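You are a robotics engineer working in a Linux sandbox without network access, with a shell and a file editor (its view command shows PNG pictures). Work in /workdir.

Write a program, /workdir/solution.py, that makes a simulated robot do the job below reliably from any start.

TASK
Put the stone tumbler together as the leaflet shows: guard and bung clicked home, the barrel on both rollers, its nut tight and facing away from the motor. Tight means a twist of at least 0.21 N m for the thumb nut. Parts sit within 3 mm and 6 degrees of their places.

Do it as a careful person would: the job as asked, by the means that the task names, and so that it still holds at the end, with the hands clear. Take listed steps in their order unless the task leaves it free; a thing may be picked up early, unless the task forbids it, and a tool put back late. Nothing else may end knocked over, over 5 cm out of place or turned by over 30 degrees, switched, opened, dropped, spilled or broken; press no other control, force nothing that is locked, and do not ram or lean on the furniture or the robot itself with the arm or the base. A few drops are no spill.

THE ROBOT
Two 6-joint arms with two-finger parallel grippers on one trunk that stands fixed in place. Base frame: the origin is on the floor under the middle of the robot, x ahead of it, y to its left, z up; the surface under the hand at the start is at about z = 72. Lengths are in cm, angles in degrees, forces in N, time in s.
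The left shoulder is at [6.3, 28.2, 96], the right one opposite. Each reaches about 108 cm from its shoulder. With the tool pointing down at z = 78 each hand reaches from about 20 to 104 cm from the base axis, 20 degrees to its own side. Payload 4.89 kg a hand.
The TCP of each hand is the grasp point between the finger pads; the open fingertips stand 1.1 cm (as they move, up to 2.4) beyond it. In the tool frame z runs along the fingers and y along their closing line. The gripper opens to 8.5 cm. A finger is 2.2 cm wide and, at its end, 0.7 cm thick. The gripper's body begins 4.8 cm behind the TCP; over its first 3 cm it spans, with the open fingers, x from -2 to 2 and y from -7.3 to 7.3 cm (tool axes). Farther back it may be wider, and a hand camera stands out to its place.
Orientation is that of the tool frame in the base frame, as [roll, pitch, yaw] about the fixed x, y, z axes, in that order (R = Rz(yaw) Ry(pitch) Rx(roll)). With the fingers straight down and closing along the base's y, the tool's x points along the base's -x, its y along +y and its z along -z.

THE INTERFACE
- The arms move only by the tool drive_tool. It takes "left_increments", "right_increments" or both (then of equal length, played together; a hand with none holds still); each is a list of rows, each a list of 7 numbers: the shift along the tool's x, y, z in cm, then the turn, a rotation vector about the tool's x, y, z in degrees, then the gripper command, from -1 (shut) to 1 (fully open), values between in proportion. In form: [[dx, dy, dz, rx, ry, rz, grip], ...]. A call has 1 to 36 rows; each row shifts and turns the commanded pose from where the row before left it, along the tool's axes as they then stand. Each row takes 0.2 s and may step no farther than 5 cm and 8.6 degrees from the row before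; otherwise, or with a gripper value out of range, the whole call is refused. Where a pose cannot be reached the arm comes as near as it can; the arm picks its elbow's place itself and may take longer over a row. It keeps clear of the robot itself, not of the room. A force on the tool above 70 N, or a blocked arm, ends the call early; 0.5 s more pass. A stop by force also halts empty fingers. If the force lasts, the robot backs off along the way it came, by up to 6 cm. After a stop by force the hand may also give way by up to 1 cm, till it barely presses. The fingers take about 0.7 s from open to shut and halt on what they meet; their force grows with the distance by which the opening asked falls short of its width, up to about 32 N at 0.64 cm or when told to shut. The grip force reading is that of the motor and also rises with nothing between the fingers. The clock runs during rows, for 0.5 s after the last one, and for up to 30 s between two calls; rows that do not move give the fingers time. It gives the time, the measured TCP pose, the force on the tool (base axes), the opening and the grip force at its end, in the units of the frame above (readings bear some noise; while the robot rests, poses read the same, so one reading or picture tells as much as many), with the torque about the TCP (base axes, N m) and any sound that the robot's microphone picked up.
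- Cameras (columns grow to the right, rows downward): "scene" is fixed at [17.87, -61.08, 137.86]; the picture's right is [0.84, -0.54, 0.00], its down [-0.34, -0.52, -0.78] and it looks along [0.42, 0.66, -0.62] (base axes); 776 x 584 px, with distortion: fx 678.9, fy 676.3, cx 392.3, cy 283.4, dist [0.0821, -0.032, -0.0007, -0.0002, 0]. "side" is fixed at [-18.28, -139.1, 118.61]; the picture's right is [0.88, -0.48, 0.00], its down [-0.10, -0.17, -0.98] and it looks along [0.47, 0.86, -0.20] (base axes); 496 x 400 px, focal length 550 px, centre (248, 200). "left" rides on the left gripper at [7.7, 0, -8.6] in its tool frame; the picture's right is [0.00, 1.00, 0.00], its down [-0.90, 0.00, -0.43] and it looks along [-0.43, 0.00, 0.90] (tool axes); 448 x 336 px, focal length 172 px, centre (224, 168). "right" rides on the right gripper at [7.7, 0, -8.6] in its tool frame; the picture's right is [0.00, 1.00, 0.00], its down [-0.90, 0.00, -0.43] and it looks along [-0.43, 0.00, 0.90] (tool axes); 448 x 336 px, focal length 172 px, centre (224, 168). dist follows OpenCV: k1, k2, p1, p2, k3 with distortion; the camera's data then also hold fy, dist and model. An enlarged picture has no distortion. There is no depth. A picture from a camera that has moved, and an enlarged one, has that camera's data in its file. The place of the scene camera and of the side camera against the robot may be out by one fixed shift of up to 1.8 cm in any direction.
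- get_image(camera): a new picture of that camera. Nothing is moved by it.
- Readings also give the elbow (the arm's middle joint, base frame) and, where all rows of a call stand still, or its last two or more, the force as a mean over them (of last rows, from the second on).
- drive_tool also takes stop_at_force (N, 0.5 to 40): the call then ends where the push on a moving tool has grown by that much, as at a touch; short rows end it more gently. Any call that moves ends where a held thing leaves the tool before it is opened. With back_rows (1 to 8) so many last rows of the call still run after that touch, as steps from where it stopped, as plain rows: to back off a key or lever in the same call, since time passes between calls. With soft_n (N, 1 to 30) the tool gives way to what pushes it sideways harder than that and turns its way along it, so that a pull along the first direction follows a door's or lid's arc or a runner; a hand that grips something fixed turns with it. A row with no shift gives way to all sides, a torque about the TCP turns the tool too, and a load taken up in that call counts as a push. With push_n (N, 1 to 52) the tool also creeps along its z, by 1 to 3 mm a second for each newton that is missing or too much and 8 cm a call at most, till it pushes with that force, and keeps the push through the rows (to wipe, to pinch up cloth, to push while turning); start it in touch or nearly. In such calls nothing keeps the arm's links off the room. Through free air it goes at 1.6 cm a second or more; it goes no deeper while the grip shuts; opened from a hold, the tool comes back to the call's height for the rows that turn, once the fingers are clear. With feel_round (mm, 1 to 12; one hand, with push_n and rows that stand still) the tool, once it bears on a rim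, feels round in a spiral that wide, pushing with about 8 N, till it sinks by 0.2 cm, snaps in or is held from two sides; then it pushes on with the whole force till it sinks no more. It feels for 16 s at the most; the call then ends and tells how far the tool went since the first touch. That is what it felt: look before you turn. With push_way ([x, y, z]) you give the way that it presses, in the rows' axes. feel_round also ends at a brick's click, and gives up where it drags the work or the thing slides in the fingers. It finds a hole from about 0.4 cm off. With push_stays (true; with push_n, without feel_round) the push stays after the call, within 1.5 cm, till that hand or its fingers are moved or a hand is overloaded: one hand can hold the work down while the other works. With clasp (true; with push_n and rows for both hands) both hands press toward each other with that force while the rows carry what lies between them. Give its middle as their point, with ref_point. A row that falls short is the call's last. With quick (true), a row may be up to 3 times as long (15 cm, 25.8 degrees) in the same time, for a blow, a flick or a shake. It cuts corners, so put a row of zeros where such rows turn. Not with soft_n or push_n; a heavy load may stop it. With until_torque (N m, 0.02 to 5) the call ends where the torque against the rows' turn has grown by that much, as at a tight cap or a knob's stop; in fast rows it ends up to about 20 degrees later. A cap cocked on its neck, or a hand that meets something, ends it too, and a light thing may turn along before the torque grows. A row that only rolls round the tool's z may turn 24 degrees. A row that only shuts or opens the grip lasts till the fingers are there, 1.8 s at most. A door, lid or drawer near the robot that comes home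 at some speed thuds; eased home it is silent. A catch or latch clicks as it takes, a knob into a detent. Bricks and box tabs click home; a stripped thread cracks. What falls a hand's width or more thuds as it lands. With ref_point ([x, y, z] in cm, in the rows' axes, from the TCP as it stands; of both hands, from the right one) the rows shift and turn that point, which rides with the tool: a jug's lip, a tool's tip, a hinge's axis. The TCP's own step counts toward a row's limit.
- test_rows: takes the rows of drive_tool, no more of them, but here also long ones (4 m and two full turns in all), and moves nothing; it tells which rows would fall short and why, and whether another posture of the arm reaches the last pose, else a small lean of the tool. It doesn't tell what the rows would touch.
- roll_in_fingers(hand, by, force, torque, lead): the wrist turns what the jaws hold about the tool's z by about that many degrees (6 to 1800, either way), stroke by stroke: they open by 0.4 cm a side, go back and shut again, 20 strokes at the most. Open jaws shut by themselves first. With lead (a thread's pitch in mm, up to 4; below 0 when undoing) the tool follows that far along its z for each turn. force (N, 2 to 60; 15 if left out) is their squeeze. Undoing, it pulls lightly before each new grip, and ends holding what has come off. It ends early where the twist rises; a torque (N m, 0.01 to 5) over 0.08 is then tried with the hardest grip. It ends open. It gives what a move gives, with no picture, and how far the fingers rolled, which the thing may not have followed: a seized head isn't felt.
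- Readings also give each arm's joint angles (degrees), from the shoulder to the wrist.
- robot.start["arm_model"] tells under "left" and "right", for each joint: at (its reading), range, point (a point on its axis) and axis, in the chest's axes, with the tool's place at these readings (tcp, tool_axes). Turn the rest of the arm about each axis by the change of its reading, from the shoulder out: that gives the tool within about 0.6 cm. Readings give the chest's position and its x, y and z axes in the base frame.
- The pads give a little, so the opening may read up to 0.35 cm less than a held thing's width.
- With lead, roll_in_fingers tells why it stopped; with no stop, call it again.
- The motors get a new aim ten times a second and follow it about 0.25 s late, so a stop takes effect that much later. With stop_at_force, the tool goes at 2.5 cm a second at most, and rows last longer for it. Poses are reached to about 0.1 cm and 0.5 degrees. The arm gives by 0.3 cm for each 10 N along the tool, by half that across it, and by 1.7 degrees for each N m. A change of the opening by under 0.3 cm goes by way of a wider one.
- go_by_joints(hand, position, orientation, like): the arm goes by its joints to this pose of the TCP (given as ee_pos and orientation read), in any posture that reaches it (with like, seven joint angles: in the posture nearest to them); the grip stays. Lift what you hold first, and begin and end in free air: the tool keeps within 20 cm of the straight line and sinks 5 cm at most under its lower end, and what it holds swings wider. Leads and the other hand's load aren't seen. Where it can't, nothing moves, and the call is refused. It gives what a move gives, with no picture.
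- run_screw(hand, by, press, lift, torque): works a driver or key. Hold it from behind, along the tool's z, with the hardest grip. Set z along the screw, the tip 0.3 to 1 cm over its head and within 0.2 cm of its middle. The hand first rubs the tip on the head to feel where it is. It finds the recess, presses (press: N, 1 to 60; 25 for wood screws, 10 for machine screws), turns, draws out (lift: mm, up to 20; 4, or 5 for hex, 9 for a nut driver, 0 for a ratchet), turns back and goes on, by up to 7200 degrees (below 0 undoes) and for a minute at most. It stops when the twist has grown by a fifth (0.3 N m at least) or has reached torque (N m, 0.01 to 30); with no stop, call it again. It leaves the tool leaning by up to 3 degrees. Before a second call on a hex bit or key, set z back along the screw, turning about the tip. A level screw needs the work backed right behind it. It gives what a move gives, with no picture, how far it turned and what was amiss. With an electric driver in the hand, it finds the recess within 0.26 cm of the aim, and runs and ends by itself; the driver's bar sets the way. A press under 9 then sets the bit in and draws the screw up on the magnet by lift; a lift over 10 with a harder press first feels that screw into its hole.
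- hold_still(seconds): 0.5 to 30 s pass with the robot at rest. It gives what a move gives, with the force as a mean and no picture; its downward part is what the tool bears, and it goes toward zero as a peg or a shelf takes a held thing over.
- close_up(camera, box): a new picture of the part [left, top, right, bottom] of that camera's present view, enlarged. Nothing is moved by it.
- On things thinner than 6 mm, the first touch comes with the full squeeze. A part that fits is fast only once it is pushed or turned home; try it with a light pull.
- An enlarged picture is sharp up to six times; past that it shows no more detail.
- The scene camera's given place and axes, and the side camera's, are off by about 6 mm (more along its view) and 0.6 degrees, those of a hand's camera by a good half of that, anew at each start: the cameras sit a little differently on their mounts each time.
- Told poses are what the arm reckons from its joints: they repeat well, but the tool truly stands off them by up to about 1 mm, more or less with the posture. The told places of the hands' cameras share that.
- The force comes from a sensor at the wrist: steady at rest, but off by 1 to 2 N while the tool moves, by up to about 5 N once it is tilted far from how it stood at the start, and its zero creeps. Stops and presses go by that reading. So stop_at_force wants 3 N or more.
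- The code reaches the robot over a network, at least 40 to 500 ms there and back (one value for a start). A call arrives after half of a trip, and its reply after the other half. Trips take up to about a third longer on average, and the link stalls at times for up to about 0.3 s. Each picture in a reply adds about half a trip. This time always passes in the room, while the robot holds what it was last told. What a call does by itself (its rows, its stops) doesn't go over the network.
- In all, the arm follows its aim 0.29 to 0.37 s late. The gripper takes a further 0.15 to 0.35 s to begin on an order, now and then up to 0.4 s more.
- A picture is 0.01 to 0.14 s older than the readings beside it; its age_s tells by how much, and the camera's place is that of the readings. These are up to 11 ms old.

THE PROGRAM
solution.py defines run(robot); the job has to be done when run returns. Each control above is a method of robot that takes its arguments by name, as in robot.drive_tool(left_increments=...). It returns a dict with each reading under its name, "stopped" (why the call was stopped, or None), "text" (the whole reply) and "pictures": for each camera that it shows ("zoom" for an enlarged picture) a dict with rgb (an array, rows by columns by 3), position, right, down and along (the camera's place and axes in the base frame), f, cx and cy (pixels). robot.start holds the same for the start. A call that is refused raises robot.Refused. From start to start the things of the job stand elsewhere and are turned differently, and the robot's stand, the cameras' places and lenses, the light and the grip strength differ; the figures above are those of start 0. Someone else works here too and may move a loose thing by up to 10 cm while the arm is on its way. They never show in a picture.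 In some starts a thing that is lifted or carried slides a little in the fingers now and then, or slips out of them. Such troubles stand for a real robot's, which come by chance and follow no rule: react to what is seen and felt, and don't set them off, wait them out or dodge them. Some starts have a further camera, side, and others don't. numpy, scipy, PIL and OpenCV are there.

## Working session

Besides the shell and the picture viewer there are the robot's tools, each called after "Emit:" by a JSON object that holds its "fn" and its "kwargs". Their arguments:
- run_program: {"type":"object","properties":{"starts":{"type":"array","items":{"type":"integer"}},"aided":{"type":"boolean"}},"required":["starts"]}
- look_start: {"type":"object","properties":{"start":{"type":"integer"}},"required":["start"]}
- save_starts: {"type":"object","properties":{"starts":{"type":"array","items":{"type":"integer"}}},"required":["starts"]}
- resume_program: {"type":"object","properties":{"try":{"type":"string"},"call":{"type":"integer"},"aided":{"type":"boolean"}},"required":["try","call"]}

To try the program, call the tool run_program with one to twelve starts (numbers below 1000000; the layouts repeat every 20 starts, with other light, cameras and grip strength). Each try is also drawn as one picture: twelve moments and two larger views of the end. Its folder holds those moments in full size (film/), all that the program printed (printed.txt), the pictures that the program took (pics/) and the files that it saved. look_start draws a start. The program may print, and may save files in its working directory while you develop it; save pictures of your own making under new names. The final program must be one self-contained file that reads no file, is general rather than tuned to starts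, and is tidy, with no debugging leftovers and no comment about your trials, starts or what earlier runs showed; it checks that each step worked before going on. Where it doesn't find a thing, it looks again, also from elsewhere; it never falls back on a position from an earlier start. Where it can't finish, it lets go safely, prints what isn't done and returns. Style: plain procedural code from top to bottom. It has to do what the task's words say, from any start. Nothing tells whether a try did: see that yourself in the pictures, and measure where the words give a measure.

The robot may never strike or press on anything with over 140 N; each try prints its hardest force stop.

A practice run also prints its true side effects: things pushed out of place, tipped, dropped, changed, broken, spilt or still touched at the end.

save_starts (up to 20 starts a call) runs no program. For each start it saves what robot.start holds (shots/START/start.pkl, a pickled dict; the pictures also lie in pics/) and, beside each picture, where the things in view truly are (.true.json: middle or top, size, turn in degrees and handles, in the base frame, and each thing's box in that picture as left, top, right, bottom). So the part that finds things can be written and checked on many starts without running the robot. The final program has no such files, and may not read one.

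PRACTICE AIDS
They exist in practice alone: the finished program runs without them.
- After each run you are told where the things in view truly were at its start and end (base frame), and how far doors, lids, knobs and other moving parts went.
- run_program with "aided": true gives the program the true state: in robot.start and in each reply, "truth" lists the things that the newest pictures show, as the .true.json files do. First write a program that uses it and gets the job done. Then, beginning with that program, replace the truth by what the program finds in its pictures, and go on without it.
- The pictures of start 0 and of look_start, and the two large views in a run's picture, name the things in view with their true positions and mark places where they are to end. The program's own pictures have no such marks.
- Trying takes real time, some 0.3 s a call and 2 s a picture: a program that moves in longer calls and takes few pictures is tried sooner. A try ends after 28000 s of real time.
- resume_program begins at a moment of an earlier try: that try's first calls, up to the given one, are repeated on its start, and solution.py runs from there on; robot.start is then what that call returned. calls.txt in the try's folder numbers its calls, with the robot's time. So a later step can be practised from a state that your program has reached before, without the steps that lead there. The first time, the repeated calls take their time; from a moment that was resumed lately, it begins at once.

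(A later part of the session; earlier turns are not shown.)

```bash
cd /workdir; wc -l w/src/*; cat w/build.sh; ls runs | tail -30
```

```text
   73 w/src/a_base.py
  194 w/src/b_shapes.py
  206 w/src/c_motion.py
  157 w/src/d_vision.py
  392 w/src/e_finding.py
  263 w/src/f_handling.py
  103 w/src/g_steps.py
  286 w/src/h_level.py
   73 w/src/z_run.py
 1747 total
#!/bin/bash
# usage: build.sh [resume_run after] [until]
cd /workdir
python - "$@" <<'P'
import sys,json,pickle
a=sys.argv[1:]; c={}
if len(a)>=2:
    c=dict(resume=a[0],after=a[1]); print('resume call',pickle.load(open(f"runs/{a[0]}/ck_{a[1].replace(' ','')}.pkl",'rb'))[0]); a=a[2:]
if a: c['script' if a[0].endswith('.py') else 'until']=a[0]
json.dump(c,open('w/cfg.json','w'))
P
cat w/src/*.py w/dev.py > solution.py; python -m pyflakes solution.py 2>/dev/null | head; python -m py_compile solution.py
036_start74
036_start75
036_start76
036_start77
037_start78
037_start79
037_start80
037_start81
037_start82
037_start83
037_start84
037_start85
038_start76
038_start78
039_start78
040_start86
040_start87
040_start88
040_start89
040_start90
040_start91
040_start92
040_start93
040_start94
040_start95
040_start96
040_start97
041_start86
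041_start87
041_start97
```

```bash
cd /workdir; cat w/src/a_base.py w/src/b_shapes.py w/src/c_motion.py
```

```text
"""Builds the stone tumbler in the leaflet's order: blocks, rollers, guard, barrel, bung, lid, nut.

Lengths are in cm and angles in degrees. A pose is a pair (position, rotation matrix).
Parts are found by colour and measured by fitting their edges in the hand cameras' pictures.
"""
import warnings
from functools import cache
from itertools import product

import cv2
import numpy as np
from scipy.optimize import least_squares
from scipy.spatial.transform import Rotation

warnings.filterwarnings("ignore", "Gimbal lock")

HANDS = ("left", "right")
UP = np.array([0.0, 0.0, 1.0])
EYE = np.eye(3)
DOWN = np.diag([-1.0, 1.0, -1.0])   # fingers down, camera on the robot's side
TABLE_Z = 72.0
UPPER_ARM, FOREARM = 42.5, 39.2
PARKS = {"left": np.array([34, 35, TABLE_Z + 34]), "right": np.array([34, -50, TABLE_Z + 34])}

state = {}                          # the robot, its last readings and all that has been measured


class Trouble(Exception):
    """A step that cannot be finished."""


# ---------------------------------------------------------------- poses

def vec(*values):
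    return np.array(values, float)


def turn(x=0.0, y=0.0, z=0.0):
    """The rotation matrix of a rotation vector."""
    return Rotation.from_rotvec([x, y, z], degrees=True).as_matrix()


def turn_between(first, second):
    """The rotation vector from one orientation to another, in the axes of the first."""
    return Rotation.from_matrix(first.T @ second).as_rotvec(degrees=True)


def compose(outer, inner):
    return outer[0] + outer[1] @ inner[0], outer[1] @ inner[1]


def inverse(pose):
    return -pose[1].T @ pose[0], pose[1].T


def shifted(pose, by):
    return pose[0] + by, pose[1]


def ahead(pose, distance):
    return pose[0] + distance * pose[1][:, 2], pose[1]


def heading(direction):
    return np.degrees(np.arctan2(direction[1], direction[0]))


def wrapped(angle, period=360.0):
    return (angle + period / 2) % period - period / 2


def angle_between(a, b):
    return np.degrees(np.arctan2(np.linalg.norm(np.cross(a, b)), a @ b))


# ---------------------------------------------------------------- shapes
# A shape has solids, which hide and block things, and edges, which show in pictures.
# A solid is a box (x0, x1, y0, y1, z0, z1) or a drum about z (radius, z0, z1).
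# An edge is a set of rows (point, direction).

def line(a, b, count=10):
    a, b = vec(*a), vec(*b)
    steps = np.linspace(0.12, 0.88, count)[:, None]
    return np.hstack([a + steps * (b - a), np.tile((b - a) / np.linalg.norm(b - a), (count, 1))])


def loop(corners, count=10):
    return np.vstack([line(a, b, count) for a, b in zip(corners, corners[1:] + corners[:1])])


def rectangle(x0, x1, y0, y1, z, count=10):
    return loop([(x0, y0, z), (x1, y0, z), (x1, y1, z), (x0, y1, z)], count)


def uprights(x0, x1, y0, y1, z0, z1, count=10):
    return np.vstack([line((x, y, z0), (x, y, z1), count) for x in (x0, x1) for y in (y0, y1)])


def circle(radius, z, count=60):
    a = np.linspace(0, 2 * np.pi, count, endpoint=False)
    c, s = np.cos(a), np.sin(a)
    return np.c_[radius * c, radius * s, np.full(count, z), -s, c, np.zeros(count)]


def skin(solids, step):
    """Points on the surfaces of solids."""
    points = []
    for solid in solids:
        spans = [np.linspace(a, b, 2 + int((b - a) / step)) for a, b in zip(solid[-2::-2], solid[::-2])][::-1]
        if len(solid) == 6:
            cells = np.stack(np.meshgrid(*spans), -1).reshape(-1, 3)
            points.append(cells[((cells == solid[0::2]) | (cells == solid[1::2])).any(1)])
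        else:
            points += [circle(solid[0], z, 4 + int(6 * solid[0] / step))[:, :3] for z in spans[0]]
    return np.vstack(points)


def shape(solids, edges, outlines=()):
    """Outlines are the drums whose sides count as edges."""
    points = skin(solids, max(0.8, np.abs(np.concatenate(solids)).max() / 12))
    middle = (points.min(0) + points.max(0)).round(1) / 2
    return {"solids": solids, "edges": np.vstack(edges), "outlines": outlines, "skin": points,
            "middle": middle, "radius": np.linalg.norm(points - middle, axis=1).max()}


# The frame's axes: from the middle of its underside, x across it and y toward the motor.
SOCKETS = [(3.2, 3.25), (-3.2, 3.25), (3.2, -11.75), (-3.2, -11.75)]
RIM_Z, SOCKET_FLOOR_Z, DECK_Z = 4.3, 3.6, 3.0
ROLLER_Y, ROLLER_Z = -4.25, 5.5
BARREL_Y, BARREL_Z = 0.75, 10.1

FRAME = shape(
    [(-7, 7, -14.25, 14.25, 0, DECK_Z), (-6, 6, 8, 14, DECK_Z, 9.5)],
    [rectangle(x - a, x + a, y - b, y + b, RIM_Z, count)
     for x, y in SOCKETS for a, b, count in ((1.545, 1.145, 12), (1.26, 0.87, 5))])

BLOCK_PROFILE = [(-1.2, 0), (1.2, 0), (1.2, 2.65), (0.65, 2.65), (0.46, 2.3), (0.46, 1.53),
                 (-0.46, 1.53), (-0.46, 2.3), (-0.65, 2.65), (-1.2, 2.65)]
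BLOCK = shape(
    [(-1.2, 1.2, -0.8, 0.8, 0, 1.53), (0.46, 1.2, -0.8, 0.8, 0, 2.3), (-1.2, -0.46, -0.8, 0.8, 0, 2.3),
     (0.65, 1.2, -0.8, 0.8, 0, 2.65), (-1.2, -0.65, -0.8, 0.8, 0, 2.65)],
    [line((a[0], y, a[1]), (b[0], y, b[1]), 2 + int(6 * np.hypot(a[0] - b[0], a[1] - b[1])))
     for y in (-0.8, 0.8) for a, b in zip(BLOCK_PROFILE, BLOCK_PROFILE[1:] + BLOCK_PROFILE[:1])]
    + [line((x, -0.8, z), (x, 0.8, z)) for x, z in BLOCK_PROFILE if z != 2.3])

# The guard is open toward +y; its wall at -y has a slot for the shaft.
GUARD = shape(
    [(-3.1, 3.1, -1.45, 1.45, 4.7, 4.95), (-3.1, -2.85, -1.45, 1.45, 0, 4.95), (2.85, 3.1, -1.45, 1.45, 0, 4.95),
     (-3.1, 3.1, -1.45, -1.15, 0, 4.95), (-0.8, 0.8, -1.31, 0.79, 4.95, 6.5)],
    [rectangle(-3.1, 3.1, -1.45, 1.45, 4.95, 14), uprights(-3.1, 3.1, -1.45, 1.45, 0, 4.95),
     rectangle(-0.8, 0.8, -1.31, 0.79, 6.5, 7),
     line((-3.1, -1.45, 0), (-1.4, -1.45, 0), 5), line((-0.22, -1.45, 0), (3.1, -1.45, 0), 8)]
    + [line((x, -1.45, 0), (x, 1.45, 0), 8) for x in (-3.1, 3.1)]
    + [line((x, -1.45, 0), (x, -1.45, 3.2), 8) for x in (-1.4, -0.22)])

ROLLER_EDGES = [circle(1.09, 6.41, 30), circle(1.09, -6.41, 30), circle(0.38, -8.78, 12)]
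PLAIN = shape([(1.1, -6.4, 6.4), (0.4, -8.8, 8.8)], ROLLER_EDGES + [circle(0.38, 8.78, 12)],
              [(1.09, -6.4, 6.4), (0.39, -8.8, -6.4), (0.39, 6.4, 8.8)])
GEARED = shape([(1.1, -6.4, 6.4), (0.4, -8.8, 11), (1.8, 10, 10.8)],
               ROLLER_EDGES + [circle(1.8, 10, 24), circle(1.8, 10.8, 24)],
               [(1.09, -6.4, 6.4), (0.39, -8.8, -6.4), (0.39, 6.4, 10)])
GEAR = shape(GEARED["solids"], [circle(1.8, 10, 36), circle(1.8, 10.8, 36)])

BARREL = shape([(4.49, 0, 8.78), (3.89, 8.78, 10)],
               [circle(4.49, 0), circle(4.49, 8.78), circle(3.89, 10), circle(3.6, 10)],
               [(4.49, 0, 8.78), (3.89, 8.78, 10)])
BUNG = shape([(3.42, 0, 0.8), (3.88, 0.8, 1.1), (0.9, 1.1, 2.17), (0.4, 2.17, 3.5)],
             [circle(3.88, 0.8), circle(3.88, 1.1, 90), circle(0.9, 2.17, 30)], [(0.38, 2.3, 3.5)])
LID = shape([(4.245, 0, 1.2), (1.78, 1.2, 2.5)],
            [circle(4.245, 0), circle(3.95, 0), circle(4.245, 1.2, 90), circle(1.78, 2.5, 40), circle(0.46, 2.5, 24)],
            [(1.78, 1.2, 2.5)])
NUT = shape([(1.05, 0, 0.3), (1.44, 0.3, 1.58)],
            [circle(1.05, 0, 36), circle(0.445, 0, 24), circle(1.44, 0.3, 41), circle(1.44, 1.58, 61), circle(0.445, 1.58, 30)],
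            [(1.48, 0.3, 1.58)])

# The cradle holds the rollers this far off the table.
CRADLE_LIFT = 1.37
CRADLE = shape([(-5.5, 5.5, -5.5, 5.5, 0, 0.8), (-5.5, 5.5, 4, 5.5, 0, 2.4), (-5.5, 5.5, -5.5, -4, 0, 2.4)],
               [rectangle(-5.5, 5.5, -5.5, 5.5, 0.8)])
# The leaflet's axes: from the middle of its front edge on the table, z up its leaning face and x into the stand.
LEAFLET_LEAN = 27.0
LEAFLET = shape([(0, 17.5, -21, 21, 0, 12), (0, 14.5, -21, 21, 12, 18), (0, 10, -21, 21, 18, 24), (0, 5, -21, 21, 24, 30)],
                [line((0, -25, 0), (0, 25, 0), 40), line((0, -21, 0), (0, -21, 12), 20), line((0, 21, 0), (0, 21, 12), 20)])

# The walls' axes: from the far left corner of the table.
WALLS = shape([(0, 30, -120, 0, 0, 90), (-130, 0, 0, 30, 0, 90)], [line((0, 0, 0), (0, -120, 0))])

BLOCKS = ["block 1", "block 2", "block 3", "block 4"]
ROLLERS = ["geared roller", "plain roller"]
FORMS = {"walls": WALLS, "leaflet": LEAFLET, "frame": FRAME, "cradle": CRADLE, "barrel": BARREL, "guard": GUARD,
         "lid": LID, "bung": BUNG, "geared roller": GEARED, "plain roller": PLAIN, "nut": NUT,
         **dict.fromkeys(BLOCKS, BLOCK)}
PARTS = list(FORMS)[4:]

# Where the parts end, in the frame's axes.
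LYING = turn(z=90) @ turn(y=90)
PLACES = {**{name: (vec(x, y, SOCKET_FLOOR_Z), EYE) for name, (x, y) in zip(BLOCKS, SOCKETS)},
          "geared roller": (vec(-3.2, ROLLER_Y, ROLLER_Z), LYING), "plain roller": (vec(3.2, ROLLER_Y, ROLLER_Z), LYING),
          "guard": (vec(-2.42, 6.42, DECK_Z), EYE),
          **{name: (vec(0, BARREL_Y - along, BARREL_Z), turn(x=90))
             for name, along in (("barrel", 0), ("bung", 9.2), ("lid", 9.5), ("nut", 12.0))}}


def fingertip(opening):
    """How far the fingertips stand beyond the TCP at an opening."""
    return np.sqrt(5.75 ** 2 - (opening / 2 - 0.55) ** 2) - 3.3


def finger_solids(opening):
    """Pads, their backs, knuckles and links, in the tool's axes."""
    w, tip = opening / 2, fingertip(opening)
    one = [(-1.1, 1.1, w, w + 0.7, tip - 3.8, tip), (-0.8, 0.8, w, w + 1.35, tip - 3.8, tip - 0.6),
           (-1.4, 1.4, w, w + 2.4, tip - 4.6, tip - 3.8), (-1.5, 1.5, w, w + 3.4, tip - 6, tip - 4.4),
           (-2, 2, min(w, 1.2), 5 + 0.6 * w, tip - 8, tip - 6), (-2, 2, 0, 6.4 + 0.3 * w, tip - 11.5, -5.6)]
    return one + [(x0, x1, -y1, -y0, z0, z1) for x0, x1, y0, y1, z0, z1 in one]


@cache
def hand_skin(opening):
    """Points on the fingers, the gripper, its camera and the wrist, in the tool's axes."""
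    fingers = finger_solids(opening)
    return np.vstack([skin(fingers[0:4] + fingers[6:10], 0.6),
                      skin(fingers[4:6] + fingers[10:12] + [(4, 10.5, -3, 3, -13, -6.2), (5, -28, -9)], 1.5)])


def hidden(solids, points, eye, margin=0.03):
    """Which of the points the solids, shrunk by the margin, hide from the eye."""
    ray = eye - points
    ray = np.where(abs(ray) < 1e-9, 1e-9, ray)
    covered = np.zeros(len(points), bool)
    for solid in solids:
        if len(solid) == 6:
            a = (vec(*solid[0::2]) + margin - points) / ray
            b = (vec(*solid[1::2]) - margin - points) / ray
            enter, leave = np.minimum(a, b).max(1), np.maximum(a, b).min(1)
        else:
            radius, z0, z1 = solid
            a, b = (z0 + margin - points[:, 2]) / ray[:, 2], (z1 - margin - points[:, 2]) / ray[:, 2]
            pace = (ray[:, :2] ** 2).sum(1)
            nearest = -(points[:, :2] * ray[:, :2]).sum(1) / pace
            miss = ((points[:, :2] + nearest[:, None] * ray[:, :2]) ** 2).sum(1)
            half = np.sqrt(np.maximum((radius - margin) ** 2 - miss, 0) / pace)
            enter = np.maximum(np.minimum(a, b), nearest - half)
            leave = np.minimum(np.maximum(a, b), nearest + half)
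        covered |= np.maximum(enter, 0) < np.minimum(leave, 1)
    return covered


def distance_to(solids, points):
    """Each point's distance from the nearest solid, below zero inside."""
    nearest = np.full(len(points), np.inf)
    for solid in solids:
        if len(solid) == 6:
            gaps = np.maximum(vec(*solid[0::2]) - points, points - vec(*solid[1::2]))
        else:
            gaps = np.c_[np.hypot(points[:, 0], points[:, 1]) - solid[0],
                         np.maximum(solid[1] - points[:, 2], points[:, 2] - solid[2])]
        nearest = np.minimum(nearest, np.linalg.norm(np.maximum(gaps, 0), axis=1) + np.minimum(gaps.max(1), 0))
    return nearest


def local(pose, points):
    return (points - pose[0]) @ pose[1]


def placed(pose, points):
    return pose[0] + points @ pose[1].T


# ---------------------------------------------------------------- moving the arms

def other_hand(hand):
    return HANDS[hand == "left"]


def tool(hand):
    readings = state["readings"]
    return (vec(*readings[hand + "_ee_pos"]),
            Rotation.from_euler("xyz", readings[hand + "_orientation"], degrees=True).as_matrix())


def opening(hand):
    return state["readings"][hand + "_grip_width"]


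def force(hand):
    return vec(*state["readings"][hand + "_contact_force"])


def twist(hand):
    return vec(*state["readings"][hand + "_moment"]) @ tool(hand)[1][:, 2]


def take_readings(readings):
    """Keeps a reply, counts the clicks in it and carries along what the hands hold."""
    state["readings"] = readings
    state["clicks"] += any(sound in str(readings.get("heard")) for sound in ("snap", "click"))
    for hand, (name, in_hand) in list(state["held"].items()):
        state["poses"][name] = compose(tool(hand), in_hand)
        if opening(hand) < 0.15 or f"({hand} hand): the held thing left" in str(readings["stopped"]):
            del state["held"][hand]
            raise Trouble(f"the {name} slipped out of the fingers")


def drive(hand, rows, **options):
    """Plays rows of six numbers with the hand's present grip. Tells why it stopped, if it did."""
    for first in range(0, len(rows), 36):
        increments = [[*map(float, row), state["grip"][hand]] for row in rows[first:first + 36]]
        take_readings(state["robot"].drive_tool(**{hand + "_increments": increments}, **options))
        if state["readings"]["stopped"]:
            break
    return state["readings"]["stopped"]


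def still(count):
    return [np.zeros(6)] * count


def rows_through(poses, pace=4.0, spin=8.0):
    """Rows along straight lines through the poses, starting and ending softly."""
    rows = []
    for (p0, r0), (p1, r1) in zip(poses, poses[1:]):
        rotation = turn_between(r0, r1)
        count = max(1, int(np.ceil(max(np.linalg.norm(p1 - p0) / pace, np.linalg.norm(rotation) / spin))))
        shares = np.ones(count) if count < 2 else np.r_[0.35, 0.65, np.ones(count - 2), 0.65, 0.35]
        for share in shares / count:
            rows.append(np.r_[r0.T @ (p1 - p0) * share, rotation * share])
            r0 = r0 @ turn(*rotation * share)
    return rows


def move(hand, *poses, pace=4.0, exact=False):
    """Moves through the poses and settles at the last; with exact, corrects what is left over."""
    for _ in range(4 if exact else 2):
        stopped = drive(hand, rows_through([tool(hand), *poses], pace) + still(2))
        if stopped:
            raise Trouble(f"the {hand} arm was stopped: {stopped}")
        poses = poses[-1:]
        off = np.linalg.norm(tool(hand)[0] - poses[0][0])
        askew = np.linalg.norm(turn_between(tool(hand)[1], poses[0][1]))
        if off < (0.025 if exact else 0.25) and askew < (0.25 if exact else 1.0):
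            break
    if off > 1.5:
        raise Trouble(f"the {hand} arm cannot reach {np.round(poses[0][0], 1)}")


def feel_to(hand, pose, limit=5.0, pace=0.15):
    """Goes slowly to a pose, unless it meets something. Tells how much of the way is left."""
    drive(hand, rows_through([tool(hand), pose], pace) + still(1), stop_at_force=limit)
    return np.linalg.norm(tool(hand)[0] - pose[0])


def back_off(hand, distance):
    """Draws the hand back along its fingers, as far as the arm lets it."""
    drive(hand, rows_through([tool(hand), ahead(tool(hand), -distance)], 1.0) + still(2))


def let_go(hand, width, distance=6.0):
    state["held"].pop(hand, None)
    set_opening(hand, width)
    back_off(hand, distance)


def set_grip(hand, width):
    """Sets the opening that the next rows ask for."""
    state["grip"][hand] = float(np.clip(width / 4.25 - 1, -1, 1))


def set_opening(hand, width):
    set_grip(hand, width)
    drive(hand, still(1))
    drive(hand, still(2))


def arm_at(hand, pose):
    """The arm's posture at a tool pose: the heading of its plane, its stretch, the wrist's bend and roll, and its joints."""
    x, _, z = pose[1].T
    shoulder, wrist, offset = state["shoulder"][hand], pose[0] - 24.2 * z, 13.4 if hand == "right" else -13.4
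    span = (wrist - shoulder)[:2]
    bearing = heading(span) - np.degrees(np.arcsin(np.clip(offset / np.linalg.norm(span), -1, 1)))
    normal = turn(z=bearing)[:, 1]
    link = np.cross(z, normal) / max(np.linalg.norm(np.cross(z, normal)), 1e-6)
    line_of_arm = wrist - 10 * link - offset * normal - shoulder
    stretch = np.linalg.norm(line_of_arm)
    rise = np.degrees(np.arccos(np.clip((UPPER_ARM ** 2 + stretch ** 2 - FOREARM ** 2) / (2 * UPPER_ARM * stretch), -1, 1)))
    elbow = shoulder + UPPER_ARM / stretch * turn(*-rise * normal) @ line_of_arm
    return {"bearing": bearing, "stretch": stretch, "bend": angle_between(z, normal),
            "roll": heading((-x @ link, x @ np.cross(z, link))),
            "joints": np.array([wrist, wrist - 10 * link, shoulder + line_of_arm, elbow])}


def reaches(hand, pose):
    """Tells whether the arm reaches a pose, with its joints clear of the table, the things on it and the other arm."""
    arm = arm_at(hand, pose)
    wrist, held = arm["joints"][0], [name for name, _ in state["held"].values()]
    return (15 < arm["stretch"] < 79 and abs(arm["roll"]) < 168 and 20 < arm["bend"] < 160
            and np.linalg.norm((wrist - state["shoulder"][hand])[:2]) > 20 and wrist[0] > 18
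            and min(np.linalg.norm((point - PARKS[other_hand(hand)])[:2]) for point in (pose[0], wrist)) > 18
            and arm["joints"][:, 2].min() > TABLE_Z + 8
            and clearance(arm["joints"][:3], held, 7.0) > 6 and clearance(arm["joints"][3:], held, 10.0) > 9)


def clearance(points, but=(), enough=3.0):
    """How near the points come to any known thing."""
    middle = (points.min(0) + points.max(0)) / 2
    size = np.linalg.norm(points - middle, axis=1).max()
    return min([distance_to(FORMS[name]["solids"], local(pose, points)).min()
                for name, pose in state["poses"].items() if name not in but
                and np.linalg.norm(middle_of(name) - middle) < size + FORMS[name]["radius"] + enough] + [enough])


def middle_of(name):
    return placed(state["poses"][name], FORMS[name]["middle"])


def way_over(hand, pose, height):
    """Up to a height, across and down to a pose.

    Where the hand leans far or has far to turn, it crosses upright and rolls the way that the wrist's range allows.
    """
    first, last = ((vec(*end[0][:2], max(end[0][2], height)), end[1]) for end in (tool(hand), pose))
    rolls = arm_at(hand, first)["roll"], arm_at(hand, last)["roll"]
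    shares = {share for share, end in ((0, first), (1, last)) if angle_between(end[1][:, 2], -UP) > 35}
    if shares or abs(rolls[0] - rolls[1]) > 120 or np.linalg.norm(turn_between(first[1], last[1])) > 100:
        shares |= {1 / 3, 2 / 3}
    way = [first]
    for share in sorted(shares):
        place = first[0] + share * (last[0] - first[0])
        way.append((place, turn(z=np.interp(share, (0, 1), rolls) + arm_at(hand, (place, DOWN))["bearing"]) @ DOWN))
    return way + [last]


def can_go(hand, *poses):
    """Asks the robot whether the arm can travel to a pose and on through more, with the other arm out of the way."""
    park(other_hand(hand))
    way = [tool(hand), *way_over(hand, poses[0], TABLE_Z + 20), *poses]
    rows = [[*map(float, local(start, end[0])), *map(float, turn_between(start[1], end[1])), state["grip"][hand]]
            for start, end in zip(way, way[1:])]
    return "fall short" not in state["robot"].test_rows(**{hand + "_increments": rows})["text"]


def travel(hand, pose, exact=False):
    """Goes to a pose over all that stands on the table, with the other arm out of the way."""
    park(other_hand(hand))
    state["parked"].discard(hand)
    points, but = hand_skin(opening(hand))[::3], []
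    if hand in state["held"]:
        name, in_hand = state["held"][hand]
        points, but = np.vstack([points, placed(in_hand, FORMS[name]["skin"])]), [name]
    near = np.linalg.norm((pose[0] - tool(hand)[0])[:2]) < 3 and np.linalg.norm(turn_between(tool(hand)[1], pose[1])) < 20
    lowest = 0 if near else TABLE_Z + 11.5 + points[:, 2].max()
    for height in max(lowest, min(pose[0][2], tool(hand)[0][2])) + np.arange(0, 30, 3):
        way = way_over(hand, pose, height)
        passed = [(p0 + share * (p1 - p0), r0 @ turn(*share * turn_between(r0, r1)))
                  for (p0, r0), (p1, r1) in zip(way, way[1:]) for share in np.linspace(0, 1, 16)]
        if all(clearance(placed(step, points), but) > 1.2 for step in passed):
            break
    move(hand, *way, pose, pace=3.0 if but else 4.0, exact=exact)


def park(hand):
    """Takes an arm out of the way; by its joints if it does not get there, or does so with its wrist turned over."""
    if hand in state["parked"]:
        return
    pose, joints = (PARKS[hand], DOWN), hand + "_joint angles"
    stopped = drive(hand, rows_through([tool(hand), *way_over(hand, pose, pose[0][2] - 4)]) + still(2))
    if stopped:
        raise Trouble(f"the {hand} arm was stopped: {stopped}")
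    if np.linalg.norm(tool(hand)[0] - pose[0]) > 3 or state["readings"][joints][5] < 0:
        note("by joints", hand, tool(hand)[0], state["readings"][joints])
        take_readings(state["robot"].go_by_joints(hand=hand, position=pose[0].tolist(), orientation=[180, 0, 180],
                                                  like=state["robot"].start[joints]))
    state["parked"].add(hand)
```

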